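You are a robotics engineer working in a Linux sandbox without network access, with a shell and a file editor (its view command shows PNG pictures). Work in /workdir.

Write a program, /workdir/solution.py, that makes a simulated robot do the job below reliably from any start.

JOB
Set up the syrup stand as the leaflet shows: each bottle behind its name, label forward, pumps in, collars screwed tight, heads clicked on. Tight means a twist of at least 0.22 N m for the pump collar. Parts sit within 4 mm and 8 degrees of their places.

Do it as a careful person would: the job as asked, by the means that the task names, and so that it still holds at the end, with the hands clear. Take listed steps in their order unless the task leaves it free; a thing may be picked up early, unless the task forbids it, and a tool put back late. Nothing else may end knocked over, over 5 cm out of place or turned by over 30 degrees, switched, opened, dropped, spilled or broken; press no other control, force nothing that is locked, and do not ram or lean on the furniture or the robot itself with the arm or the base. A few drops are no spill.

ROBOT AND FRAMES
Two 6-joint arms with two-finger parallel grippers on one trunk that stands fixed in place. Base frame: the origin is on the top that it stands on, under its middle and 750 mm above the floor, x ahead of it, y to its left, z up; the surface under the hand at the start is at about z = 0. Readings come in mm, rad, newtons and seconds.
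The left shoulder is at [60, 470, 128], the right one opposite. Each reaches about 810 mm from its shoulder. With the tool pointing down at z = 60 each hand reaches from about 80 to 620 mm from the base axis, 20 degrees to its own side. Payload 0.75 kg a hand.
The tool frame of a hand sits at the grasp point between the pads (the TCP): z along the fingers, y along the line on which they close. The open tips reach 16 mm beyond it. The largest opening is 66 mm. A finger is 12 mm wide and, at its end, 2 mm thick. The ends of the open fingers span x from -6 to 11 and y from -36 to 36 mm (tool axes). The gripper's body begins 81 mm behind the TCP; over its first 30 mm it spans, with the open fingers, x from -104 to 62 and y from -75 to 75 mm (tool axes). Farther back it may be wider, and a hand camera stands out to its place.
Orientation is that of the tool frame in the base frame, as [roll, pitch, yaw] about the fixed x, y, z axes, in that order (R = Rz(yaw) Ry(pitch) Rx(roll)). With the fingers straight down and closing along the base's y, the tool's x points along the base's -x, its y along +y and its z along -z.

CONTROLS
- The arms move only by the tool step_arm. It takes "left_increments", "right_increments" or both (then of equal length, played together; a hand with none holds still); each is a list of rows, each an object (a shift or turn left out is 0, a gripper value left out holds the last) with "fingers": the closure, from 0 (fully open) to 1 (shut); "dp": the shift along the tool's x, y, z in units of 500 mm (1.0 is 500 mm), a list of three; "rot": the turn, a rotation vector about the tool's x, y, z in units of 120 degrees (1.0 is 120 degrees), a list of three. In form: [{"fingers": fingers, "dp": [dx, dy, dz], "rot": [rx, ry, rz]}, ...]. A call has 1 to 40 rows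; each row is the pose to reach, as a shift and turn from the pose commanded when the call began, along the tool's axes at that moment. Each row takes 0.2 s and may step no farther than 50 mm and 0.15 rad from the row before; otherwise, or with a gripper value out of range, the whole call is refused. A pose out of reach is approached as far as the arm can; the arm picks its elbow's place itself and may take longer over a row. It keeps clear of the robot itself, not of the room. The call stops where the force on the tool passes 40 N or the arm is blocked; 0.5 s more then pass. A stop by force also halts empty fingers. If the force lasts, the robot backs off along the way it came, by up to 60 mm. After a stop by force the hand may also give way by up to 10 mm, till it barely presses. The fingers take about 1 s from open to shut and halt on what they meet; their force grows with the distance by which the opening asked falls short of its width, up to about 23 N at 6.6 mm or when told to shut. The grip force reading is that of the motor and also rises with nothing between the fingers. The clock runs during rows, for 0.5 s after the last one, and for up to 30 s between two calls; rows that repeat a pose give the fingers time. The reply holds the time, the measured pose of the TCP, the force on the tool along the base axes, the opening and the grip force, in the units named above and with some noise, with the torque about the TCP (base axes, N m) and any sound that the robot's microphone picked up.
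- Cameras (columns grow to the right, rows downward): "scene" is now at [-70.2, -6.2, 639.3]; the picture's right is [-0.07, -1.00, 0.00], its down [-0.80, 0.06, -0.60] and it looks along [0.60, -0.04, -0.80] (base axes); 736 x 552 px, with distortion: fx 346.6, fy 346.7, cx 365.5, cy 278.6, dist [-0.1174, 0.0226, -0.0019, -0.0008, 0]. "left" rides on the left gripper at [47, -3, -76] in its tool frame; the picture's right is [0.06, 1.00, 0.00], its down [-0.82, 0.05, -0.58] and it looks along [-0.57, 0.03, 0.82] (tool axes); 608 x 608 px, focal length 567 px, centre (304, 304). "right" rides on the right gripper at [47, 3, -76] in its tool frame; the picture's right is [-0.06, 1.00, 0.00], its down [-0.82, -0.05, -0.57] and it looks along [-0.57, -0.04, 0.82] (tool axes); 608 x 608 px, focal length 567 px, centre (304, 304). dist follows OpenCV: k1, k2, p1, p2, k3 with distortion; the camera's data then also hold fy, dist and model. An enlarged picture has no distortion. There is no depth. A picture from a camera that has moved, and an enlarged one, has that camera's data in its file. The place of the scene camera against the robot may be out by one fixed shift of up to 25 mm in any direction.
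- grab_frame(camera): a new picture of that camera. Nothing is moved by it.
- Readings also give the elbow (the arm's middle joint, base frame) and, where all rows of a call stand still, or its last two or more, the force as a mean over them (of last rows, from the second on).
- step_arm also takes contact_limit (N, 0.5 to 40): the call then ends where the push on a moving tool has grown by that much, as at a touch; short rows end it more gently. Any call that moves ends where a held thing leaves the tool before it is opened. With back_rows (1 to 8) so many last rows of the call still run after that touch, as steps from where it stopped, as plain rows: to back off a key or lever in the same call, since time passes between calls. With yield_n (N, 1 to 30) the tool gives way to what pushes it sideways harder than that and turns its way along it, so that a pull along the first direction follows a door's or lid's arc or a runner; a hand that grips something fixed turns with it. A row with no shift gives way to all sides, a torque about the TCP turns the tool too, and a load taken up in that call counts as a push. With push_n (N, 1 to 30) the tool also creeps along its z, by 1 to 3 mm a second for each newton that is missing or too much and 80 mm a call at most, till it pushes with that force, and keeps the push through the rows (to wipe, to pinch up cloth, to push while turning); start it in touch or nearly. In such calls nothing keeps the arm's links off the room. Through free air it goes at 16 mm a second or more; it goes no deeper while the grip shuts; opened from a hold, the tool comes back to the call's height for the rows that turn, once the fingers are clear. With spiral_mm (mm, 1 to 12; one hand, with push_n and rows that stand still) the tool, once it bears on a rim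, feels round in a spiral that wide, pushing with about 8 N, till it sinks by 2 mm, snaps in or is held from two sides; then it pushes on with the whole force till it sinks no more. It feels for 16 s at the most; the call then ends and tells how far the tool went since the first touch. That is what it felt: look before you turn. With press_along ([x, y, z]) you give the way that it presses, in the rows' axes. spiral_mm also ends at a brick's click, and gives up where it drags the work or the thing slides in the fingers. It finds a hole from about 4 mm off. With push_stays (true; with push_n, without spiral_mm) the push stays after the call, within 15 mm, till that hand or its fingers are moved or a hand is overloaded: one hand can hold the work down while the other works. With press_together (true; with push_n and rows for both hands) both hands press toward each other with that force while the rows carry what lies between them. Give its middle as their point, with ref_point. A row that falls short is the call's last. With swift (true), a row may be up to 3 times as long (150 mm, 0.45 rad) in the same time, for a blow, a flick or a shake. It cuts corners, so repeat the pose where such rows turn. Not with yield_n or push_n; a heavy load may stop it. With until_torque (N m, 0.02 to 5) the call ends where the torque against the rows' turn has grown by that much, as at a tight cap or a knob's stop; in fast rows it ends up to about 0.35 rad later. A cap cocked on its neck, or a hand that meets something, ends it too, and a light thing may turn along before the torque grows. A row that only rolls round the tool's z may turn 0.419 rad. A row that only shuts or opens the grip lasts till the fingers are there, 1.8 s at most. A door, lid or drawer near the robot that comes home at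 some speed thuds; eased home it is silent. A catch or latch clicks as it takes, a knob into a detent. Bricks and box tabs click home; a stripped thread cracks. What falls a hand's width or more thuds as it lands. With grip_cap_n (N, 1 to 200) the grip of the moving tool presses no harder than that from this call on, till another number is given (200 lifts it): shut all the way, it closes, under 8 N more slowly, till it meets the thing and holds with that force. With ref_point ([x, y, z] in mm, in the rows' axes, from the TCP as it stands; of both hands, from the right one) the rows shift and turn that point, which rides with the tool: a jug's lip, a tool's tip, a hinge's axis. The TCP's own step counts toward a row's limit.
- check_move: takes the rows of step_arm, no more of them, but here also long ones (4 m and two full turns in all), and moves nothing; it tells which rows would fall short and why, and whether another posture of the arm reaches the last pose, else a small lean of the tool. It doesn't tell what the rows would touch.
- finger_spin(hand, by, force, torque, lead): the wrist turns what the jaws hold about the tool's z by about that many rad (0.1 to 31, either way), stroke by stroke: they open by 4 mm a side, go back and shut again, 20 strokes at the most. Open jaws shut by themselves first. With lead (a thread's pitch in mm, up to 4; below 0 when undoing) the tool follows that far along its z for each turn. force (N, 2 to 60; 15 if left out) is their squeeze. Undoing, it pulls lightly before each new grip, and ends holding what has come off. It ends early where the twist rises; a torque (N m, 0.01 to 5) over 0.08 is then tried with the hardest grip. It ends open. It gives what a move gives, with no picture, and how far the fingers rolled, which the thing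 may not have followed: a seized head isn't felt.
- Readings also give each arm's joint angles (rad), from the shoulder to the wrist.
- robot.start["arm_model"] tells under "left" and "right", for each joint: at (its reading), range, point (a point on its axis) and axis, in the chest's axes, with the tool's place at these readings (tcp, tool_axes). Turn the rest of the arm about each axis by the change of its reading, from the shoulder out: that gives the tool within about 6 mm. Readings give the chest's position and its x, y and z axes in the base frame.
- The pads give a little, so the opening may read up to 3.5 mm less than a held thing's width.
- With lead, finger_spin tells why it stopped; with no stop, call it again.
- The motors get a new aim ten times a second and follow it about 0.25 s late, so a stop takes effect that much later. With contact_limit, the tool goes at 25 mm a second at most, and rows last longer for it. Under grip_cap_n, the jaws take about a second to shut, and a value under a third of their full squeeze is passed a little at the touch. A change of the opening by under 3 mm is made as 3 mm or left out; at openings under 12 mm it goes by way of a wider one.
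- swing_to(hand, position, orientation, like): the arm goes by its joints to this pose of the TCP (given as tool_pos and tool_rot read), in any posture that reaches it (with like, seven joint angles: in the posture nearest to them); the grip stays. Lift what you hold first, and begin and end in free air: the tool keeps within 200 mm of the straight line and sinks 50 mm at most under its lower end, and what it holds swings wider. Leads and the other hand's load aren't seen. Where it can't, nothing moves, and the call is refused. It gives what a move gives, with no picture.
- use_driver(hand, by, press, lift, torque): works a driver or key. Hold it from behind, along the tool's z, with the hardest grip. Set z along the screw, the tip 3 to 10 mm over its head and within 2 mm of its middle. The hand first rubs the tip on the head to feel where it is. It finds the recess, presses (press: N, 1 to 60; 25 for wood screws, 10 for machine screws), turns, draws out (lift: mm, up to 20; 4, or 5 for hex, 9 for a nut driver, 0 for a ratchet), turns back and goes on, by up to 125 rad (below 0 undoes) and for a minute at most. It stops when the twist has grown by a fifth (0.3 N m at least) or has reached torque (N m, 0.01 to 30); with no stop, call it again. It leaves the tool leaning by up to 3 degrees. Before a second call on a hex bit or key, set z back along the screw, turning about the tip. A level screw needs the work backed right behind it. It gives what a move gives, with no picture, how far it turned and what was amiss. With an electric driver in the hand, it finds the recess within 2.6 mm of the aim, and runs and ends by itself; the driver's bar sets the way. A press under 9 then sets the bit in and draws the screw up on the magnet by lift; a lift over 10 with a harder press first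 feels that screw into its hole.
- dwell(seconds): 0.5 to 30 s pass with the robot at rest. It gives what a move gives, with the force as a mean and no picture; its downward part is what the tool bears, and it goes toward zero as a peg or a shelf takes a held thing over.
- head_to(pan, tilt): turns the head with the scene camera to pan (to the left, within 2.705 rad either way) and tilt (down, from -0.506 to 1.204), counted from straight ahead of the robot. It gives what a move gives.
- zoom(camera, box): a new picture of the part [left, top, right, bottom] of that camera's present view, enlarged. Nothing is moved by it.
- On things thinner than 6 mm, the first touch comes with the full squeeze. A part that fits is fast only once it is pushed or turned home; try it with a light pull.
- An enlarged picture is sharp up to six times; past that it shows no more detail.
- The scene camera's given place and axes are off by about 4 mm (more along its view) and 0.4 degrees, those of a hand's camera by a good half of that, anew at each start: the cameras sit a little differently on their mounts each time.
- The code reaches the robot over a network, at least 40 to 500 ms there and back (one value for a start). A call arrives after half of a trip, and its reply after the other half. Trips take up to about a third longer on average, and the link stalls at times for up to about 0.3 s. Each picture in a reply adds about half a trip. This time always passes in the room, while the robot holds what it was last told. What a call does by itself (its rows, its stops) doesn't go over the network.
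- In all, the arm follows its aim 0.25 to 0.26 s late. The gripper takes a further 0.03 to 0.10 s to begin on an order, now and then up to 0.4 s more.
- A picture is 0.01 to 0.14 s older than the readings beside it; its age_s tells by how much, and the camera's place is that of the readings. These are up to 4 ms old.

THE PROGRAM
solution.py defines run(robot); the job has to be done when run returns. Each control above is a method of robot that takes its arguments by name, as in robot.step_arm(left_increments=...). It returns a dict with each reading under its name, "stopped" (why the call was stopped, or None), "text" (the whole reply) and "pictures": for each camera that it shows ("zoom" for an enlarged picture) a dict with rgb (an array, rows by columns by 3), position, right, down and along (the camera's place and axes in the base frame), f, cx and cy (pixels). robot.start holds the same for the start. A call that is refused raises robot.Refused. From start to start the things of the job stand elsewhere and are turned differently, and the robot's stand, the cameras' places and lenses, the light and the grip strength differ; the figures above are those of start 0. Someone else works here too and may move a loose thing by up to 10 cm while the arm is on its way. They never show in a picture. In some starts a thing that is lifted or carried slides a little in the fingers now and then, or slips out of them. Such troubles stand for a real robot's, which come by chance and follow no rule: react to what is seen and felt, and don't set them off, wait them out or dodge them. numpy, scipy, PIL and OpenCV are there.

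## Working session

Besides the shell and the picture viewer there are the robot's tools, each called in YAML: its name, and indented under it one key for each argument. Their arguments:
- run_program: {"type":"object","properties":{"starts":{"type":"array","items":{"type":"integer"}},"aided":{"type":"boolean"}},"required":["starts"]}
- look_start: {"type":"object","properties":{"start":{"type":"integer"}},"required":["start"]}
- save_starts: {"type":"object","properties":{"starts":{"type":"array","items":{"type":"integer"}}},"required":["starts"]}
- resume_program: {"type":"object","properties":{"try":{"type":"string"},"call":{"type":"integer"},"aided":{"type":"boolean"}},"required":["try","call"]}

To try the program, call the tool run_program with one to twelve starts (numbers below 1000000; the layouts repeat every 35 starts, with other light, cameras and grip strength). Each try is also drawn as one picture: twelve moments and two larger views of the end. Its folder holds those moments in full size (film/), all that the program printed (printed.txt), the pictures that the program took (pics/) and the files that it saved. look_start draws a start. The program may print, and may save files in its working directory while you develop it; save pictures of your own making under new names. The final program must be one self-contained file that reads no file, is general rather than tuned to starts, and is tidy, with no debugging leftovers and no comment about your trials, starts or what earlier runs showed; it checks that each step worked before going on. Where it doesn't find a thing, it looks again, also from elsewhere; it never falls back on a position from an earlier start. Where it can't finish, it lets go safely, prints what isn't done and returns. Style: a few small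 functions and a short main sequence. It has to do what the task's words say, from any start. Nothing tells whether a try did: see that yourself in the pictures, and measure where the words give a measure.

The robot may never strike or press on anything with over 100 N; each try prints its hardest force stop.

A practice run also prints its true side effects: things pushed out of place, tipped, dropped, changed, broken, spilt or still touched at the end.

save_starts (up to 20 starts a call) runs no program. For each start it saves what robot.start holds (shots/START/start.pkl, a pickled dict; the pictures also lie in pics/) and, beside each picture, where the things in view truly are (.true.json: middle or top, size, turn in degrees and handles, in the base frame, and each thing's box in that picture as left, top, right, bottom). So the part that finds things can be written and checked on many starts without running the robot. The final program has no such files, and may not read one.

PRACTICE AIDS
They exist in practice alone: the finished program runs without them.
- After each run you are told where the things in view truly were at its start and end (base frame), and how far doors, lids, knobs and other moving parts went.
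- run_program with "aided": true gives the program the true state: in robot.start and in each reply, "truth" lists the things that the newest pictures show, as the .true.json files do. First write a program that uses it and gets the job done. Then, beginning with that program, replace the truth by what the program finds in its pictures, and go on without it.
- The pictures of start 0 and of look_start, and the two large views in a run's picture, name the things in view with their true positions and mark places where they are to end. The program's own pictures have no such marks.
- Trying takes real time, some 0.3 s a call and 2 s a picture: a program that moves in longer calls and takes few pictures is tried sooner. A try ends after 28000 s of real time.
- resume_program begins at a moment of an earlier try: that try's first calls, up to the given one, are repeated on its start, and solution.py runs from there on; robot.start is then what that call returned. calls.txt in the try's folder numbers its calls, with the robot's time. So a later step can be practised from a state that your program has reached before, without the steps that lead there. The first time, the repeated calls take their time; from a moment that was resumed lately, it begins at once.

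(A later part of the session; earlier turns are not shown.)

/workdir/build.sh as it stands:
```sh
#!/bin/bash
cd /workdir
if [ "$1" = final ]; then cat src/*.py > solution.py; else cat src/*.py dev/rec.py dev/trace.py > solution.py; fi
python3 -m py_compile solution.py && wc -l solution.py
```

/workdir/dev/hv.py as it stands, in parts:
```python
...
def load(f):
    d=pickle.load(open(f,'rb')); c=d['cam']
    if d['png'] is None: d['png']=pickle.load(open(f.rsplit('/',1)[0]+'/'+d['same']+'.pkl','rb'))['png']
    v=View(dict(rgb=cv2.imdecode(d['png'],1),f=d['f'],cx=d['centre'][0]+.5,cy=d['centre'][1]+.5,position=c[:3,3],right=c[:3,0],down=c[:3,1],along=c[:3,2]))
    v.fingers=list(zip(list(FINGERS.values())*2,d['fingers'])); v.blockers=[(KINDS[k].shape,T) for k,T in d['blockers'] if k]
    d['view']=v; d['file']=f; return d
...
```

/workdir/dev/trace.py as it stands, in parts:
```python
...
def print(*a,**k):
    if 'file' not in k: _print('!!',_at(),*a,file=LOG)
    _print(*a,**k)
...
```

View /workdir/tmp/m.png

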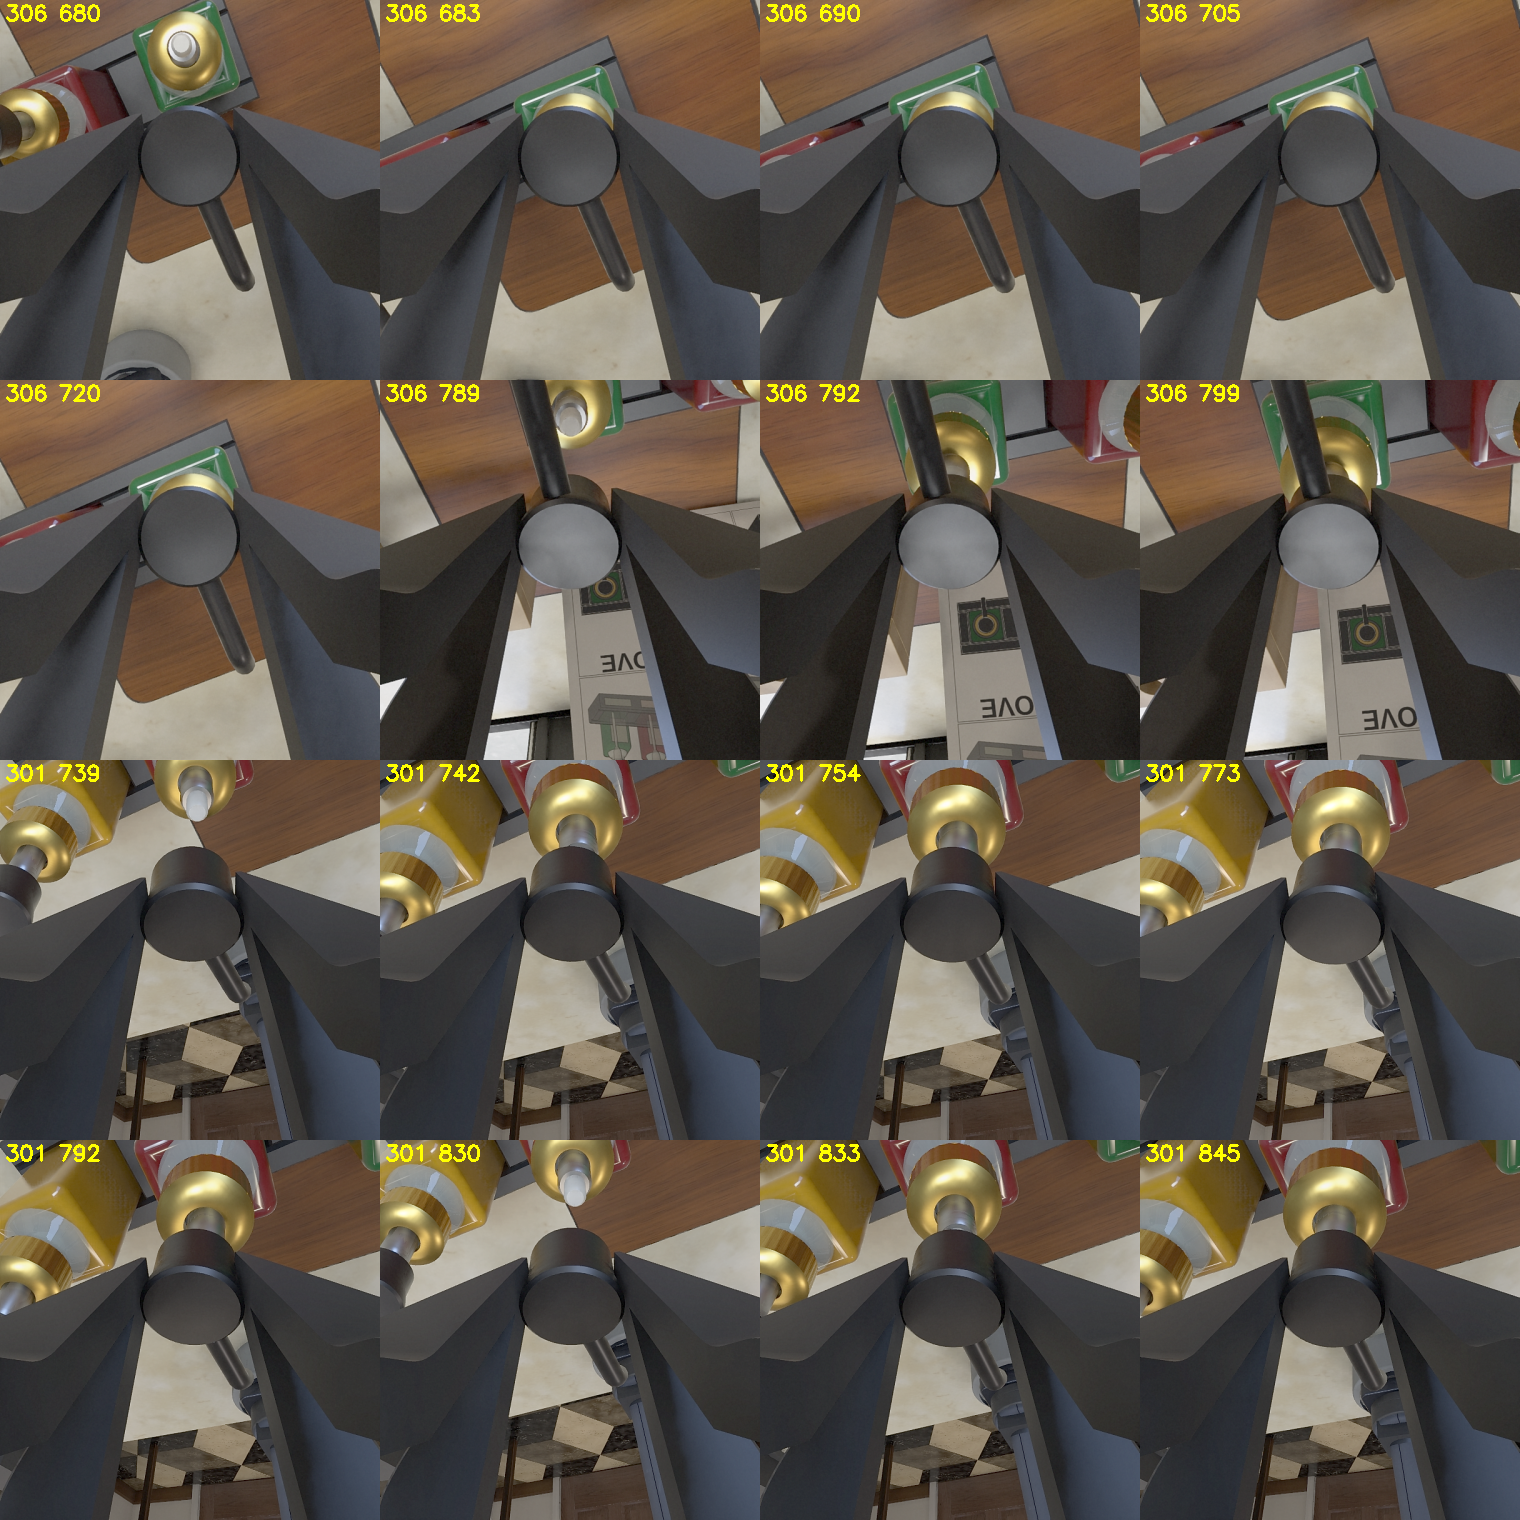

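```bash
cd /workdir && ./build.sh final && md5sum solution.py old/final_043.py
```

```text
1350 solution.py
9b8feba80cc07be10bffd44bc39e55f0  solution.py
9b8feba80cc07be10bffd44bc39e55f0  old/final_043.py
```

run_program:
  starts: [312,313,314,315,316,317,318,319,320,321,322,323]

```text
start 312: the program ran to its end; ended at 1137 s after 700 calls; force stops 0; side effects: none; picture: runs/045_start312/film.png
truly, at the start (base frame, mm): vanilla syrup middle [206.0, 218.0, 66.0], turned -94.0 degrees; dip pump middle [383.0, -255.0, 82.0], turned -90.0 degrees; cherry syrup middle [292.0, 118.0, 66.0], turned -100.0 degrees; dip pump middle [383.0, -310.0, 82.0], turned -90.0 degrees; mint syrup middle [123.0, 40.0, 66.0], turned -141.0 degrees; dip pump middle [383.0, -365.0, 82.0], turned -90.0 degrees; pump collar middle [146.0, -285.0, 10.0], turned -84.0 degrees; pump head middle [86.0, -249.0, 10.0], turned 10.0 degrees; pump collar middle [161.0, -203.0, 10.0], turned 16.0 degrees; pump head middle [163.0, -363.0, 10.0], turned -26.0 degrees; pump collar middle [231.0, -286.0, 10.0], turned -108.0 degrees; pump head middle [334.0, -286.0, 10.0], turned -18.0 degrees; mill case middle [313.0, 610.0, 53.0], turned -90.0 degrees; thumb nut middle [263.0, 470.0, 9.0], turned -90.0 degrees; domed thumb nut middle [333.0, 470.0, 10.0], turned -90.0 degrees; thumb nut middle [198.0, 470.0, 9.0], turned -90.0 degrees
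truly, at the end (base frame, mm): vanilla syrup middle [263.0, 5.0, 76.0], turned -92.0 degrees; dip pump middle [262.0, -165.0, 100.0], turned -93.0 degrees; cherry syrup middle [263.0, -80.0, 76.0], turned -92.0 degrees; dip pump middle [263.0, -80.0, 100.0], turned -91.0 degrees; mint syrup middle [263.0, -165.0, 76.0], turned -91.0 degrees; dip pump middle [263.0, 5.0, 100.0], turned -90.0 degrees; pump collar middle [263.0, -165.0, 140.0], turned -148.0 degrees; pump head middle [246.0, 6.0, 176.0], turned -91.0 degrees; pump collar middle [263.0, -80.0, 140.0], turned 7.0 degrees; pump head middle [247.0, -80.0, 176.0], turned -90.0 degrees; pump collar middle [263.0, 5.0, 140.0], turned -73.0 degrees; pump head middle [246.0, -165.0, 176.0], turned -90.0 degrees; mill case middle [313.0, 610.0, 53.0], turned -90.0 degrees; domed thumb nut middle [333.0, 470.0, 10.0], turned -90.0 degrees; thumb nut middle [263.0, 470.0, 9.0], turned -90.0 degrees; thumb nut middle [198.0, 470.0, 9.0], turned -90.0 degrees

start 313: the program ran to its end; ended at 661 s after 403 calls; force stops 0; side effects: none; picture: runs/045_start313/film.png
truly, at the start (base frame, mm): vanilla syrup middle [192.0, 200.0, 66.0], turned -101.0 degrees; dip pump middle [383.0, -255.0, 82.0], turned -90.0 degrees; cherry syrup middle [311.0, 126.0, 66.0], turned -108.0 degrees; dip pump middle [383.0, -310.0, 82.0], turned -90.0 degrees; mint syrup middle [174.0, -28.0, 66.0], turned -87.0 degrees; dip pump middle [383.0, -365.0, 82.0], turned -90.0 degrees; pump collar middle [80.0, -184.0, 10.0], turned -97.0 degrees; pump head middle [170.0, -389.0, 10.0], turned 19.0 degrees; pump collar middle [164.0, -252.0, 10.0], turned -95.0 degrees; pump head middle [239.0, -326.0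, 10.0], turned -3.0 degrees; pump collar middle [318.0, -256.0, 10.0], turned -104.0 degrees; pump head middle [284.0, -368.0, 10.0], turned -6.0 degrees; crank middle [391.0, 401.0, 19.0], turned -93.0 degrees; domed thumb nut middle [333.0, 470.0, 10.0], turned -90.0 degrees; mill case middle [313.0, 610.0, 53.0], turned -90.0 degrees; mill leaflet middle [567.0, 610.0, 133.0], turned -90.0 degrees
truly, at the end (base frame, mm): vanilla syrup middle [264.0, 6.0, 76.0], turned -90.0 degrees; dip pump middle [261.0, -163.0, 100.0], turned -90.0 degrees; cherry syrup middle [262.0, -81.0, 76.0], turned -90.0 degrees; dip pump middle [262.0, -81.0, 100.0], turned -29.0 degrees; mint syrup middle [262.0, -164.0, 76.0], turned -90.0 degrees; dip pump middle [264.0, 5.0, 100.0], turned 29.0 degrees; pump collar middle [264.0, 6.0, 146.0], turned -56.0 degrees; pump head middle [170.0, -389.0, 10.0], turned 19.0 degrees; pump collar middle [262.0, -81.0, 146.0], turned -96.0 degrees; pump head middle [239.0, -326.0, 10.0], turned -3.0 degrees; pump collar middle [399.0, -295.0, 10.0], turned -108.0 degrees; pump head middle [284.0, -368.0, 10.0], turned -6.0 degrees; mill case middle [313.0, 610.0, 53.0], turned -90.0 degrees; domed thumb nut middle [333.0, 470.0, 10.0], turned -90.0 degrees; thumb nut middle [263.0, 470.0, 9.0], turned -90.0 degrees; crank middle [391.0, 401.0, 19.0], turned -93.0 degrees
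Trying again: a collar is not where it should be.
Trying again: a collar is out of reach.
Trying again: a collar is out of reach.
Trying again: a collar is out of reach.
Trying again: a collar is out of reach.
Stopped: a collar is out of reach. Not done: [['collar on', 'collar tight', 'head on', 'head clicked'], ['collar tight', 'head on', 'head clicked'], ['collar tight', 'head on', 'head clicked']]

start 314: the program ran to its end; ended at 1130 s after 729 calls; force stops 0; side effects: none; picture: runs/045_start314/film.png
truly, at the start (base frame, mm): vanilla syrup middle [358.0, 261.0, 66.0], turned -98.0 degrees; dip pump middle [383.0, -205.0, 82.0], turned -90.0 degrees; cherry syrup middle [404.0, 119.0, 66.0], turned -102.0 degrees; dip pump middle [383.0, -260.0, 82.0], turned -90.0 degrees; mint syrup middle [101.0, 129.0, 66.0], turned -88.0 degrees; dip pump middle [383.0, -315.0, 82.0], turned -90.0 degrees; pump collar middle [145.0, -225.0, 10.0], turned -79.0 degrees; pump head middle [101.0, -320.0, 10.0], turned 52.0 degrees; pump collar middle [215.0, -227.0, 10.0], turned -69.0 degrees; pump head middle [189.0, -343.0, 10.0], turned -2.0 degrees; pump collar middle [310.0, -239.0, 10.0], turned -45.0 degrees; pump head middle [244.0, -305.0, 10.0], turned -2.0 degrees; crank middle [391.0, 451.0, 19.0], turned -93.0 degrees; domed thumb nut middle [333.0, 520.0, 10.0], turned -90.0 degrees; thumb nut middle [263.0, 520.0, 9.0], turned -90.0 degrees; grounds drawer middle [248.0, 409.0, 21.0], turned -86.0 degrees
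truly, at the end (base frame, mm): vanilla syrup middle [263.0, 55.0, 76.0], turned -92.0 degrees; dip pump middle [263.0, -115.0, 100.0], turned -95.0 degrees; cherry syrup middle [263.0, -30.0, 76.0], turned -92.0 degrees; dip pump middle [263.0, -30.0, 100.0], turned -94.0 degrees; mint syrup middle [263.0, -115.0, 76.0], turned -92.0 degrees; dip pump middle [263.0, 55.0, 100.0], turned -45.0 degrees; pump collar middle [263.0, -30.0, 140.0], turned -82.0 degrees; pump head middle [247.0, -115.0, 176.0], turned -90.0 degrees; pump collar middle [263.0, 55.0, 140.0], turned -65.0 degrees; pump head middle [246.0, -31.0, 176.0], turned -89.0 degrees; pump collar middle [263.0, -115.0, 140.0], turned -54.0 degrees; pump head middle [246.0, 55.0, 176.0], turned -91.0 degrees; domed thumb nut middle [333.0, 520.0, 10.0], turned -90.0 degrees; thumb nut middle [263.0, 520.0, 9.0], turned -90.0 degrees; crank middle [391.0, 451.0, 19.0], turned -93.0 degrees; grounds drawer middle [248.0, 409.0, 21.0], turned -86.0 degrees

start 315: the program ran to its end; ended at 1138 s after 708 calls; force stops 0; side effects: none; picture: runs/045_start315/film.png
truly, at the start (base frame, mm): vanilla syrup middle [267.0, 221.0, 66.0], turned -110.0 degrees; dip pump middle [383.0, -255.0, 82.0], turned -90.0 degrees; cherry syrup middle [363.0, 146.0, 66.0], turned -3.0 degrees; dip pump middle [383.0, -310.0, 82.0], turned -90.0 degrees; mint syrup middle [172.0, 86.0, 66.0], turned -109.0 degrees; dip pump middle [383.0, -365.0, 82.0], turned -90.0 degrees; pump collar middle [150.0, -246.0, 10.0], turned -127.0 degrees; pump head middle [63.0, -243.0, 10.0], turned -19.0 degrees; pump collar middle [245.0, -282.0, 10.0], turned -80.0 degrees; pump head middle [310.0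, -262.0, 10.0], turned 27.0 degrees; pump collar middle [412.0, -139.0, 10.0], turned -57.0 degrees; pump head middle [217.0, -408.0, 10.0], turned -7.0 degrees; mill case middle [313.0, 610.0, 53.0], turned -90.0 degrees; thumb nut middle [263.0, 470.0, 9.0], turned -90.0 degrees; domed thumb nut middle [333.0, 470.0, 10.0], turned -90.0 degrees; thumb nut middle [198.0, 470.0, 9.0], turned -90.0 degrees
truly, at the end (base frame, mm): vanilla syrup middle [263.0, 5.0, 76.0], turned -91.0 degrees; dip pump middle [263.0, -165.0, 100.0], turned -91.0 degrees; cherry syrup middle [264.0, -79.0, 76.0], turned -90.0 degrees; dip pump middle [264.0, -80.0, 100.0], turned -61.0 degrees; mint syrup middle [263.0, -165.0, 76.0], turned -91.0 degrees; dip pump middle [263.0, 5.0, 100.0], turned 28.0 degrees; pump collar middle [264.0, -79.0, 140.0], turned -144.0 degrees; pump head middle [246.0, 6.0, 176.0], turned -92.0 degrees; pump collar middle [263.0, -165.0, 140.0], turned -77.0 degrees; pump head middle [246.0, -165.0, 176.0], turned -89.0 degrees; pump collar middle [263.0, 5.0, 140.0], turned 7.0 degrees; pump head middle [247.0, -80.0, 176.0], turned -89.0 degrees; mill case middle [313.0, 610.0, 53.0], turned -90.0 degrees; domed thumb nut middle [333.0, 470.0, 10.0], turned -90.0 degrees; thumb nut middle [263.0, 470.0, 9.0], turned -90.0 degrees; crank middle [391.0, 401.0, 19.0], turned -93.0 degrees
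Trying again: a collar is not where it should be.

start 316: the program did not end by itself; ended at 82 s after 19 calls; force stops 0; side effects: none; picture: runs/045_start316/film.png
truly, at the start (base frame, mm): vanilla syrup middle [282.0, 110.0, 66.0], turned 2.0 degrees; dip pump middle [383.0, -255.0, 82.0], turned -90.0 degrees; cherry syrup middle [377.0, 48.0, 66.0], turned -68.0 degrees; dip pump middle [383.0, -310.0, 82.0], turned -90.0 degrees; mint syrup middle [158.0, 91.0, 66.0], turned -122.0 degrees; dip pump middle [383.0, -365.0, 82.0], turned -90.0 degrees; pump collar middle [105.0, -229.0, 10.0], turned -65.0 degrees; pump head middle [152.0, -358.0, 10.0], turned 29.0 degrees; pump collar middle [166.0, -209.0, 10.0], turned -105.0 degrees; pump head middle [214.0, -353.0, 10.0], turned -7.0 degrees; pump collar middle [290.0, -266.0, 10.0], turned 77.0 degrees; pump head middle [300.0, -363.0, 10.0], turned -13.0 degrees; mill case middle [313.0, 610.0, 53.0], turned -90.0 degrees; thumb nut middle [263.0, 470.0, 9.0], turned -90.0 degrees; domed thumb nut middle [333.0, 470.0, 10.0], turned -90.0 degrees; thumb nut middle [198.0, 470.0, 9.0], turned -90.0 degrees
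truly, at the end (base frame, mm): vanilla syrup middle [282.0, 110.0, 66.0], turned 2.0 degrees; dip pump middle [383.0, -255.0, 82.0], turned -90.0 degrees; cherry syrup middle [377.0, 48.0, 66.0], turned -68.0 degrees; dip pump middle [383.0, -310.0, 82.0], turned -90.0 degrees; mint syrup middle [158.0, 91.0, 66.0], turned -122.0 degrees; dip pump middle [383.0, -365.0, 82.0], turned -90.0 degrees; pump collar middle [105.0, -229.0, 10.0], turned -65.0 degrees; pump head middle [152.0, -358.0, 10.0], turned 29.0 degrees; pump collar middle [166.0, -209.0, 10.0], turned -105.0 degrees; pump head middle [214.0, -353.0, 10.0], turned -7.0 degrees; pump collar middle [290.0, -266.0, 10.0], turned 77.0 degrees; pump head middle [300.0, -363.0, 10.0], turned -13.0 degrees; syrup stand middle [263.0, -80.0, 17.0], turned -90.0 degrees; syrup leaflet middle [546.0, 30.0, 133.0], turned -87.0 degrees; cup lid middle [140.0, -791.0, 35.0], turned -48.0 degrees; cup lid middle [140.0, -791.0, 29.0], turned -115.0 degrees

start 317: the program ran to its end; ended at 1077 s after 677 calls; force stops 0; side effects: none; picture: runs/045_start317/film.png
truly, at the start (base frame, mm): vanilla syrup middle [344.0, 223.0, 66.0], turned -69.0 degrees; dip pump middle [383.0, -255.0, 82.0], turned -90.0 degrees; cherry syrup middle [340.0, 125.0, 66.0], turned -92.0 degrees; dip pump middle [383.0, -310.0, 82.0], turned -90.0 degrees; mint syrup middle [115.0, 9.0, 66.0], turned -105.0 degrees; dip pump middle [383.0, -365.0, 82.0], turned -90.0 degrees; pump collar middle [73.0, -246.0, 10.0], turned -111.0 degrees; pump head middle [172.0, -324.0, 10.0], turned 20.0 degrees; pump collar middle [150.0, -252.0, 10.0], turned -60.0 degrees; pump head middle [248.0, -328.0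, 10.0], turned -69.0 degrees; pump collar middle [326.0, -259.0, 10.0], turned -167.0 degrees; pump head middle [314.0, -331.0, 10.0], turned 11.0 degrees; crank middle [391.0, 401.0, 19.0], turned -93.0 degrees; domed thumb nut middle [333.0, 470.0, 10.0], turned -90.0 degrees; mill case middle [313.0, 610.0, 53.0], turned -90.0 degrees; mill leaflet middle [567.0, 610.0, 133.0], turned -90.0 degrees
truly, at the end (base frame, mm): vanilla syrup middle [263.0, 5.0, 76.0], turned -91.0 degrees; dip pump middle [263.0, -165.0, 100.0], turned -113.0 degrees; cherry syrup middle [264.0, -80.0, 76.0], turned -90.0 degrees; dip pump middle [264.0, -80.0, 100.0], turned -120.0 degrees; mint syrup middle [263.0, -165.0, 76.0], turned -93.0 degrees; dip pump middle [264.0, 5.0, 100.0], turned -33.0 degrees; pump collar middle [263.0, 5.0, 140.0], turned -69.0 degrees; pump head middle [247.0, -81.0, 182.0], turned -89.0 degrees; pump collar middle [264.0, -80.0, 140.0], turned -70.0 degrees; pump head middle [247.0, 5.0, 182.0], turned -91.0 degrees; pump collar middle [263.0, -165.0, 140.0], turned -180.0 degrees; pump head middle [390.0, -324.0, 10.0], turned 31.0 degrees; mill case middle [313.0, 610.0, 53.0], turned -90.0 degrees; thumb nut middle [263.0, 470.0, 9.0], turned -90.0 degrees; domed thumb nut middle [333.0, 470.0, 10.0], turned -90.0 degrees; thumb nut middle [198.0, 470.0, 9.0], turned -90.0 degrees
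Trying again: a head is not where it should be.
Trying again: a head is out of reach.
Trying again: a head is out of reach.
Trying again: a head is out of reach.
Trying again: a head is out of reach.
Stopped: a head is out of reach. Not done: [['head on', 'head clicked'], ['head clicked'], ['head clicked']]

start 318: the program ran to its end; ended at 1195 s after 755 calls; force stops 0; side effects: none; picture: runs/045_start318/film.png
truly, at the start (base frame, mm): vanilla syrup middle [218.0, 273.0, 66.0], turned 101.0 degrees; dip pump middle [383.0, -205.0, 82.0], turned -90.0 degrees; cherry syrup middle [374.0, 74.0, 66.0], turned -101.0 degrees; dip pump middle [383.0, -260.0, 82.0], turned -90.0 degrees; mint syrup middle [291.0, 154.0, 66.0], turned -67.0 degrees; dip pump middle [383.0, -315.0, 82.0], turned -90.0 degrees; pump collar middle [104.0, -187.0, 10.0], turned -100.0 degrees; pump head middle [149.0, -309.0, 10.0], turned 17.0 degrees; pump collar middle [208.0, -220.0, 10.0], turned -61.0 degrees; pump head middle [234.0, -296.0, 10.0], turned 20.0 degrees; pump collar middle [325.0, -208.0, 10.0], turned 145.0 degrees; pump head middle [307.0, -362.0, 10.0], turned 66.0 degrees; thumb nut middle [263.0, 520.0, 9.0], turned -90.0 degrees; grounds drawer middle [248.0, 409.0, 21.0], turned -86.0 degrees; domed thumb nut middle [333.0, 520.0, 10.0], turned -90.0 degrees; crank middle [391.0, 451.0, 19.0], turned -93.0 degrees
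truly, at the end (base frame, mm): vanilla syrup middle [263.0, 55.0, 76.0], turned -92.0 degrees; dip pump middle [264.0, -115.0, 100.0], turned -87.0 degrees; cherry syrup middle [263.0, -31.0, 76.0], turned -91.0 degrees; dip pump middle [263.0, -31.0, 100.0], turned -42.0 degrees; mint syrup middle [263.0, -115.0, 76.0], turned -91.0 degrees; dip pump middle [263.0, 55.0, 100.0], turned -105.0 degrees; pump collar middle [263.0, 55.0, 140.0], turned -50.0 degrees; pump head middle [246.0, -31.0, 176.0], turned -90.0 degrees; pump collar middle [263.0, -31.0, 140.0], turned -86.0 degrees; pump head middle [247.0, 55.0, 176.0], turned -90.0 degrees; pump collar middle [263.0, -115.0, 140.0], turned 135.0 degrees; pump head middle [247.0, -115.0, 176.0], turned -90.0 degrees; domed thumb nut middle [333.0, 520.0, 10.0], turned -90.0 degrees; thumb nut middle [263.0, 520.0, 9.0], turned -90.0 degrees; crank middle [391.0, 451.0, 19.0], turned -93.0 degrees; grounds drawer middle [248.0, 409.0, 21.0], turned -86.0 degrees

start 319: the program ran to its end; ended at 1121 s after 713 calls; force stops 0; side effects: none; picture: runs/045_start319/film.png
truly, at the start (base frame, mm): vanilla syrup middle [292.0, 101.0, 66.0], turned 94.0 degrees; dip pump middle [383.0, -255.0, 82.0], turned -90.0 degrees; cherry syrup middle [390.0, 85.0, 66.0], turned -106.0 degrees; dip pump middle [383.0, -310.0, 82.0], turned -90.0 degrees; mint syrup middle [220.0, 109.0, 66.0], turned -94.0 degrees; dip pump middle [383.0, -365.0, 82.0], turned -90.0 degrees; pump collar middle [104.0, -263.0, 10.0], turned -74.0 degrees; pump head middle [183.0, -318.0, 10.0], turned -174.0 degrees; pump collar middle [379.0, -147.0, 10.0], turned -79.0 degrees; pump head middle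 [263.0, -385.0, 10.0], turned -19.0 degrees; pump collar middle [304.0, -253.0, 10.0], turned -82.0 degrees; pump head middle [321.0, -369.0, 10.0], turned 4.0 degrees; mill case middle [313.0, 610.0, 53.0], turned -90.0 degrees; thumb nut middle [263.0, 470.0, 9.0], turned -90.0 degrees; domed thumb nut middle [333.0, 470.0, 10.0], turned -90.0 degrees; thumb nut middle [198.0, 470.0, 9.0], turned -90.0 degrees
truly, at the end (base frame, mm): vanilla syrup middle [263.0, 5.0, 76.0], turned -92.0 degrees; dip pump middle [263.0, -80.0, 100.0], turned -139.0 degrees; cherry syrup middle [263.0, -80.0, 76.0], turned -92.0 degrees; dip pump middle [263.0, -165.0, 100.0], turned -92.0 degrees; mint syrup middle [263.0, -165.0, 76.0], turned -91.0 degrees; dip pump middle [263.0, 5.0, 100.0], turned -92.0 degrees; pump collar middle [263.0, 5.0, 140.0], turned -89.0 degrees; pump head middle [246.0, 6.0, 176.0], turned -91.0 degrees; pump collar middle [263.0, -80.0, 140.0], turned -91.0 degrees; pump head middle [246.0, -80.0, 176.0], turned -90.0 degrees; pump collar middle [263.0, -165.0, 140.0], turned -121.0 degrees; pump head middle [246.0, -165.0, 176.0], turned -89.0 degrees; mill case middle [313.0, 610.0, 53.0], turned -90.0 degrees; domed thumb nut middle [333.0, 470.0, 10.0], turned -90.0 degrees; thumb nut middle [263.0, 470.0, 9.0], turned -90.0 degrees; thumb nut middle [198.0, 470.0, 9.0], turned -90.0 degrees

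start 320: the program ran to its end; ended at 1240 s after 704 calls; force stops 0; side effects: none; picture: runs/045_start320/film.png
truly, at the start (base frame, mm): vanilla syrup middle [326.0, 188.0, 66.0], turned 124.0 degrees; dip pump middle [383.0, -255.0, 82.0], turned -90.0 degrees; cherry syrup middle [391.0, 51.0, 66.0], turned -119.0 degrees; dip pump middle [383.0, -310.0, 82.0], turned -90.0 degrees; mint syrup middle [242.0, 157.0, 66.0], turned -64.0 degrees; dip pump middle [383.0, -365.0, 82.0], turned -90.0 degrees; pump collar middle [158.0, -138.0, 10.0], turned -87.0 degrees; pump head middle [154.0, -372.0, 10.0], turned 0.0 degrees; pump collar middle [253.0, -298.0, 10.0], turned 1.0 degrees; pump head middle [211.0, -370.0, 10.0], turned -3.0 degrees; pump collar middle [418.0, -170.0, 10.0], turned -62.0 degrees; pump head middle [268.0, -404.0, 10.0], turned 23.0 degrees; mill case middle [313.0, 610.0, 53.0], turned -90.0 degrees; thumb nut middle [263.0, 470.0, 9.0], turned -90.0 degrees; domed thumb nut middle [333.0, 470.0, 10.0], turned -90.0 degrees; thumb nut middle [198.0, 470.0, 9.0], turned -90.0 degrees
truly, at the end (base frame, mm): vanilla syrup middle [263.0, 5.0, 76.0], turned -92.0 degrees; dip pump middle [263.0, -165.0, 100.0], turned -90.0 degrees; cherry syrup middle [263.0, -80.0, 76.0], turned -93.0 degrees; dip pump middle [263.0, -80.0, 100.0], turned -31.0 degrees; mint syrup middle [264.0, -165.0, 76.0], turned -91.0 degrees; dip pump middle [263.0, 5.0, 100.0], turned -153.0 degrees; pump collar middle [263.0, 5.0, 140.0], turned -48.0 degrees; pump head middle [247.0, -165.0, 176.0], turned -91.0 degrees; pump collar middle [263.0, -80.0, 140.0], turned -10.0 degrees; pump head middle [246.0, -80.0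, 176.0], turned -89.0 degrees; pump collar middle [264.0, -165.0, 140.0], turned -108.0 degrees; pump head middle [246.0, 5.0, 176.0], turned -91.0 degrees; mill case middle [313.0, 610.0, 53.0], turned -90.0 degrees; domed thumb nut middle [333.0, 470.0, 10.0], turned -90.0 degrees; thumb nut middle [263.0, 470.0, 9.0], turned -90.0 degrees; crank middle [391.0, 401.0, 19.0], turned -93.0 degrees

start 321: the program ran to its end; ended at 2110 s after 1004 calls; force stops 0; side effects: none; picture: runs/045_start321/film.png
truly, at the start (base frame, mm): vanilla syrup middle [279.0, 238.0, 66.0], turned 68.0 degrees; dip pump middle [383.0, -205.0, 82.0], turned -90.0 degrees; cherry syrup middle [385.0, 162.0, 66.0], turned -147.0 degrees; dip pump middle [383.0, -260.0, 82.0], turned -90.0 degrees; mint syrup middle [272.0, 151.0, 66.0], turned -77.0 degrees; dip pump middle [383.0, -315.0, 82.0], turned -90.0 degrees; pump collar middle [101.0, -177.0, 10.0], turned -93.0 degrees; pump head middle [158.0, -203.0, 10.0], turned 8.0 degrees; pump collar middle [251.0, -199.0, 10.0], turned 151.0 degrees; pump head middle [237.0, -327.0, 10.0], turned -41.0 degrees; pump collar middle [409.0, -104.0, 10.0], turned -87.0 degrees; pump head middle [316.0, -327.0, 10.0], turned -24.0 degrees; thumb nut middle [263.0, 520.0, 9.0], turned -90.0 degrees; grounds drawer middle [248.0, 409.0, 21.0], turned -86.0 degrees; domed thumb nut middle [333.0, 520.0, 10.0], turned -90.0 degrees; crank middle [391.0, 451.0, 19.0], turned -93.0 degrees
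truly, at the end (base frame, mm): vanilla syrup middle [263.0, 55.0, 76.0], turned -92.0 degrees; dip pump middle [263.0, -115.0, 100.0], turned -92.0 degrees; cherry syrup middle [263.0, -30.0, 76.0], turned -93.0 degrees; dip pump middle [263.0, -30.0, 100.0], turned -32.0 degrees; mint syrup middle [263.0, -115.0, 76.0], turned -92.0 degrees; dip pump middle [263.0, 55.0, 100.0], turned -45.0 degrees; pump collar middle [263.0, 55.0, 140.0], turned -42.0 degrees; pump head middle [246.0, -30.0, 176.0], turned -91.0 degrees; pump collar middle [263.0, -30.0, 140.0], turned 131.0 degrees; pump head middle [246.0, 56.0, 176.0], turned -92.0 degrees; pump collar middle [263.0, -115.0, 140.0], turned -114.0 degrees; pump head middle [245.0, -113.0, 181.0], turned -93.0 degrees; crank middle [391.0, 451.0, 19.0], turned -93.0 degrees; domed thumb nut middle [333.0, 520.0, 10.0], turned -90.0 degrees; thumb nut middle [263.0, 520.0, 9.0], turned -90.0 degrees; grounds drawer middle [248.0, 409.0, 21.0], turned -86.0 degrees
Trying again: a head is not where it should be.
Trying again: no head is to be found.
Trying again: no head is to be found.
Trying again: no head is to be found.
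Trying again: no head is to be found.
Trying again: no head is to be found.
Stopped: no head is to be found. Not done: [['head on', 'head clicked'], [], []]

start 322: the program ran to its end; ended at 1123 s after 673 calls; force stops 0; side effects: none; picture: runs/045_start322/film.png
truly, at the start (base frame, mm): vanilla syrup middle [302.0, 189.0, 66.0], turned -91.0 degrees; dip pump middle [383.0, -255.0, 82.0], turned -90.0 degrees; cherry syrup middle [392.0, 2.0, 66.0], turned 82.0 degrees; dip pump middle [383.0, -310.0, 82.0], turned -90.0 degrees; mint syrup middle [99.0, 87.0, 66.0], turned -60.0 degrees; dip pump middle [383.0, -365.0, 82.0], turned -90.0 degrees; pump collar middle [171.0, -219.0, 10.0], turned -110.0 degrees; pump head middle [65.0, -283.0, 10.0], turned -25.0 degrees; pump collar middle [355.0, -181.0, 10.0], turned -85.0 degrees; pump head middle [189.0, -378.0, 10.0], turned -36.0 degrees; pump collar middle [200.0, -282.0, 10.0], turned -142.0 degrees; pump head middle [307.0, -285.0, 10.0], turned -20.0 degrees; mill case middle [313.0, 610.0, 53.0], turned -90.0 degrees; thumb nut middle [263.0, 470.0, 9.0], turned -90.0 degrees; domed thumb nut middle [333.0, 470.0, 10.0], turned -90.0 degrees; thumb nut middle [198.0, 470.0, 9.0], turned -90.0 degrees
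truly, at the end (base frame, mm): vanilla syrup middle [263.0, 5.0, 76.0], turned -91.0 degrees; dip pump middle [263.0, -164.0, 100.0], turned -89.0 degrees; cherry syrup middle [263.0, -81.0, 76.0], turned -91.0 degrees; dip pump middle [263.0, -80.0, 100.0], turned -46.0 degrees; mint syrup middle [263.0, -165.0, 76.0], turned -92.0 degrees; dip pump middle [264.0, 5.0, 100.0], turned -16.0 degrees; pump collar middle [263.0, 5.0, 140.0], turned -43.0 degrees; pump head middle [247.0, 6.0, 176.0], turned -92.0 degrees; pump collar middle [263.0, -165.0, 140.0], turned -38.0 degrees; pump head middle [246.0, -80.0, 176.0], turned -90.0 degrees; pump collar middle [263.0, -81.0, 140.0], turned 174.0 degrees; pump head middle [247.0, -164.0, 176.0], turned -91.0 degrees; mill case middle [313.0, 610.0, 53.0], turned -90.0 degrees; domed thumb nut middle [333.0, 470.0, 10.0], turned -90.0 degrees; thumb nut middle [263.0, 470.0, 9.0], turned -90.0 degrees; crank middle [391.0, 401.0, 19.0], turned -93.0 degrees

start 323: the program ran to its end; ended at 1187 s after 750 calls; force stops 0; side effects: none; picture: runs/045_start323/film.png
truly, at the start (base frame, mm): vanilla syrup middle [287.0, 134.0, 66.0], turned -156.0 degrees; dip pump middle [383.0, -255.0, 82.0], turned -90.0 degrees; cherry syrup middle [386.0, 6.0, 66.0], turned -74.0 degrees; dip pump middle [383.0, -310.0, 82.0], turned -90.0 degrees; mint syrup middle [107.0, 108.0, 66.0], turned -65.0 degrees; dip pump middle [383.0, -365.0, 82.0], turned -90.0 degrees; pump collar middle [158.0, -203.0, 10.0], turned -118.0 degrees; pump head middle [150.0, -297.0, 10.0], turned -124.0 degrees; pump collar middle [253.0, -266.0, 10.0], turned 33.0 degrees; pump head middle [217.0, -367.0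, 10.0], turned -11.0 degrees; pump collar middle [445.0, -232.0, 10.0], turned -112.0 degrees; pump head middle [331.0, -385.0, 10.0], turned 10.0 degrees; crank middle [391.0, 401.0, 19.0], turned -93.0 degrees; domed thumb nut middle [333.0, 470.0, 10.0], turned -90.0 degrees; mill case middle [313.0, 610.0, 53.0], turned -90.0 degrees; mill leaflet middle [567.0, 610.0, 133.0], turned -90.0 degrees
truly, at the end (base frame, mm): vanilla syrup middle [262.0, 5.0, 76.0], turned -90.0 degrees; dip pump middle [264.0, -80.0, 100.0], turned -23.0 degrees; cherry syrup middle [264.0, -80.0, 76.0], turned -90.0 degrees; dip pump middle [263.0, -165.0, 100.0], turned -92.0 degrees; mint syrup middle [263.0, -165.0, 76.0], turned -91.0 degrees; pump collar middle [262.0, 5.0, 140.0], turned -84.0 degrees; pump head middle [246.0, -165.0, 176.0], turned -90.0 degrees; pump collar middle [264.0, -80.0, 140.0], turned 8.0 degrees; pump head middle [246.0, 5.0, 176.0], turned -91.0 degrees; pump collar middle [263.0, -165.0, 140.0], turned -122.0 degrees; pump head middle [247.0, -79.0, 176.0], turned -92.0 degrees; mill case middle [313.0, 610.0, 53.0], turned -90.0 degrees; domed thumb nut middle [333.0, 470.0, 10.0], turned -90.0 degrees; thumb nut middle [263.0, 470.0, 9.0], turned -90.0 degrees; crank middle [391.0, 401.0, 19.0], turned -93.0 degrees; thumb nut middle [198.0, 470.0, 9.0], turned -90.0 degrees
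Trying again: a head is not where it should be.
Trying again: a head did not point forward.
```

```bash
cd /workdir; cat runs/045_start316/printed.txt; cat runs/045_start316/calls.txt | tr '\n' ';'; ls runs/045_start316 runs/045_start316/pics; free -g; nproc; dmesg 2>/dev/null | tail -5; df -h /workdir | tail -1; du -sh runs
```

```text
1 3.7 s step_arm;2 5.0 s head_to;3 5.2 s grab_frame;4 5.5 s zoom;5 21.2 s zoom;6 27.8 s zoom;7 28.0 s zoom;8 58.8 s step_arm;9 59.0 s grab_frame;10 61.6 s step_arm;11 61.8 s grab_frame;12 64.6 s step_arm;13 64.7 s grab_frame;14 69.5 s step_arm;15 69.7 s grab_frame;16 73.9 s step_arm;17 74.1 s grab_frame;18 81.3 s step_arm;19 81.5 s grab_frame;runs/045_start316:
calls.txt
film
film.png
pics
printed.txt
solution.py

runs/045_start316/pics:
000_left.json
000_left.png
000_right.json
000_right.png
000_scene.json
000_scene.png
004_scene.json
004_scene.png
005_zoom.json
005_zoom.png
006_zoom.json
006_zoom.png
008_zoom.json
008_zoom.png
010_zoom.json
010_zoom.png
013_left.json
013_left.png
015_left.json
015_left.png
018_left.json
018_left.png
020_left.json
020_left.png
023_left.json
023_left.png
026_left.json
026_left.png
               total        used        free      shared  buff/cache   available
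Mem:               3           0           3           0           0           3
Swap:              0           0           0
2
/dev/vda        252G   19G   63G  23% /
17G	runs
```

View /workdir/runs/045_start317/film.png

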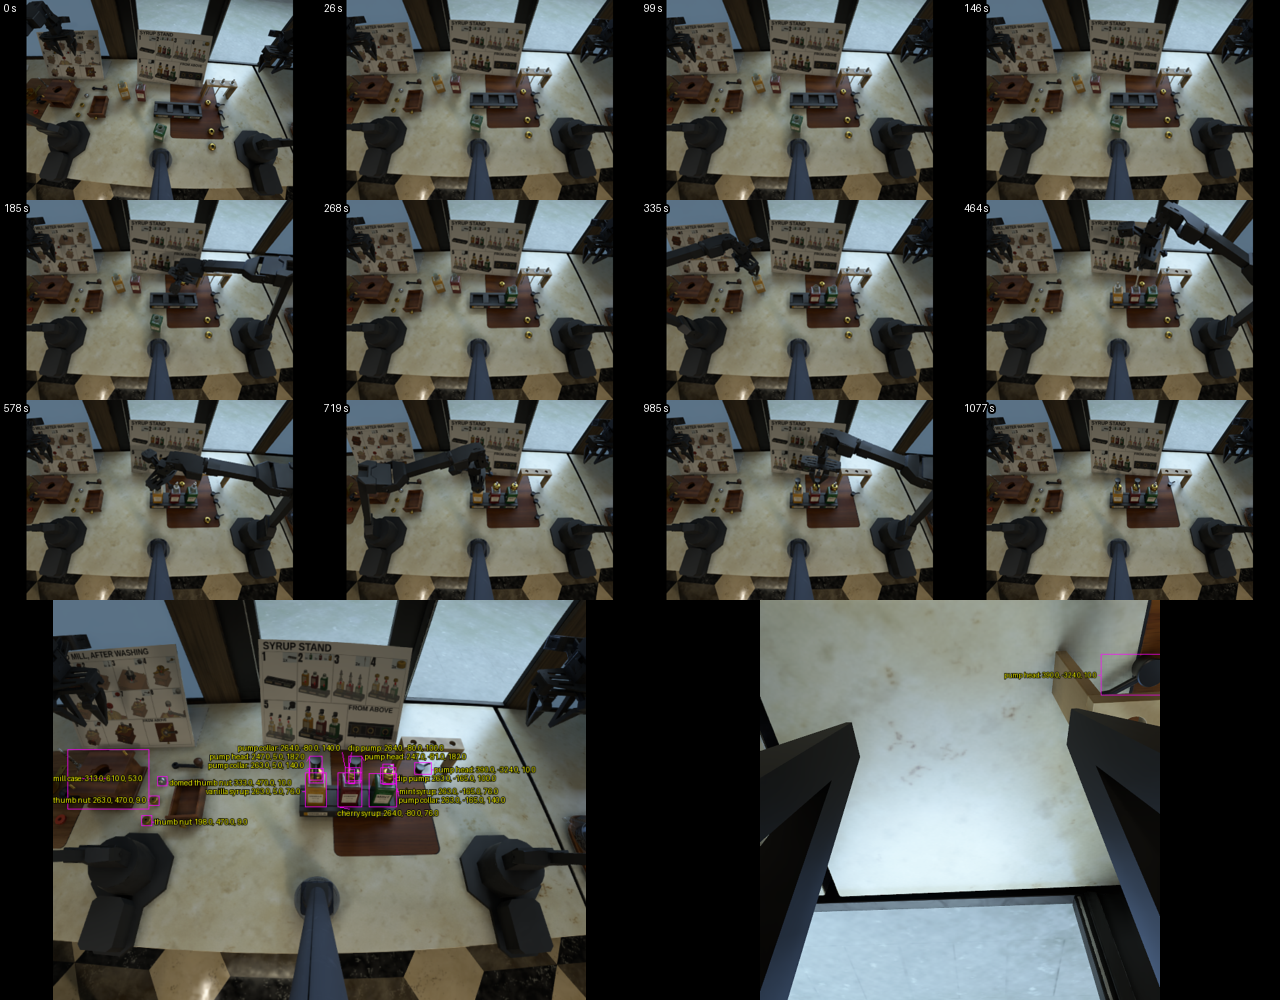

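```bash
cd /workdir && python3 - <<'EOF'
import glob,json,numpy as np,cv2
s=321; out=[]
for f in sorted(glob.glob(f'runs/045_start{s}/pics/*.json'),key=lambda f:int(f.split('/')[-1].split('_')[0])):
    n=int(f.split('/')[-1].split('_')[0])
    if 640<n<860 and 'zoom' not in f:
        j=json.load(open(f)); out.append('%d%s(%d,%d,%d)'%(n,f.split('_')[-1][0],*j['position']))
print(' '.join(out))
print({t['name'] for f in glob.glob('shots/*/pics/*scene.true.json')[:35] for t in (lambda j:j if isinstance(j,list) else j['things'])(json.load(open(f)))})
print(cv2.imread('runs/045_start316/pics/005_zoom.png').shape,cv2.imread('runs/045_start316/pics/008_zoom.png').shape,cv2.imread('runs/045_start316/pics/006_zoom.png').shape)
EOF
```

```text
643r(180,-242,129) 646r(208,-44,297) 649r(203,-43,272) 658r(203,-43,259) 662r(198,-46,303) 667r(323,-318,155) 672r(336,-305,108) 676r(339,-307,150) 679r(250,-102,320) 682r(273,-127,299) 690r(273,-126,288) 695r(249,-105,326) 698r(279,-129,296) 705r(279,-127,287) 709r(256,-111,322) 712r(279,-130,295) 720r(279,-128,283) 724r(270,-120,323) 726r(267,-117,343) 730l(236,95,302) 746l(238,94,296) 750r(238,-68,307) 766r(236,-66,298) 769r(235,-151,311) 771r(234,-152,331) 778r(257,-390,293) 780r(168,-392,280) 782r(235,-260,290) 785l(214,235,289) 788r(269,-451,295) 790r(119,-453,303) 793r(76,-447,295) 795r(72,-404,292) 798l(84,352,289) 800l(227,147,287) 802l(92,124,257) 804l(211,296,284) 806l(48,359,292) 810r(331,-305,293) 812r(60,-477,292) 814r(47,-253,289) 817l(51,256,290) 820r(317,-371,294) 823l(37,193,255) 830r(256,-390,293) 832r(167,-390,279) 834r(234,-259,289) 837l(214,236,288) 840r(268,-449,296) 842r(118,-454,303) 844r(76,-443,294) 846r(82,-347,291) 849l(81,166,254) 852l(228,144,288) 854l(109,341,292) 856l(214,295,285) 858l(54,399,290)
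{'vanilla syrup', 'crank', 'thumb nut', 'mill leaflet', 'domed thumb nut', 'syrup stand', 'pump collar', 'mill case', 'cherry syrup', 'mint syrup', 'pump head', 'syrup leaflet', 'grounds drawer', 'dip pump'}
(550, 736, 3) (550, 736, 3) (550, 736, 3)
```

```bash
cd /workdir && python3 - <<'EOF'
import cv2,numpy as np
def im(s,n):
    a=cv2.imread(f'runs/045_start{s}/pics/{n:03d}_right.png'); a=(255*(a/255.)**.6).astype(np.uint8)
    a=cv2.resize(a,(420,420),interpolation=cv2.INTER_AREA); cv2.putText(a,f'{s} {n}',(5,20),0,.7,(0,255,255),2); return a
rows=[np.hstack([im(321,n) for n in (690,720,724)]),np.hstack([im(321,n) for n in (726,769,771)])]
cv2.imwrite('tmp/m.png',np.vstack(rows))
EOF
```

```text
(no output)
```

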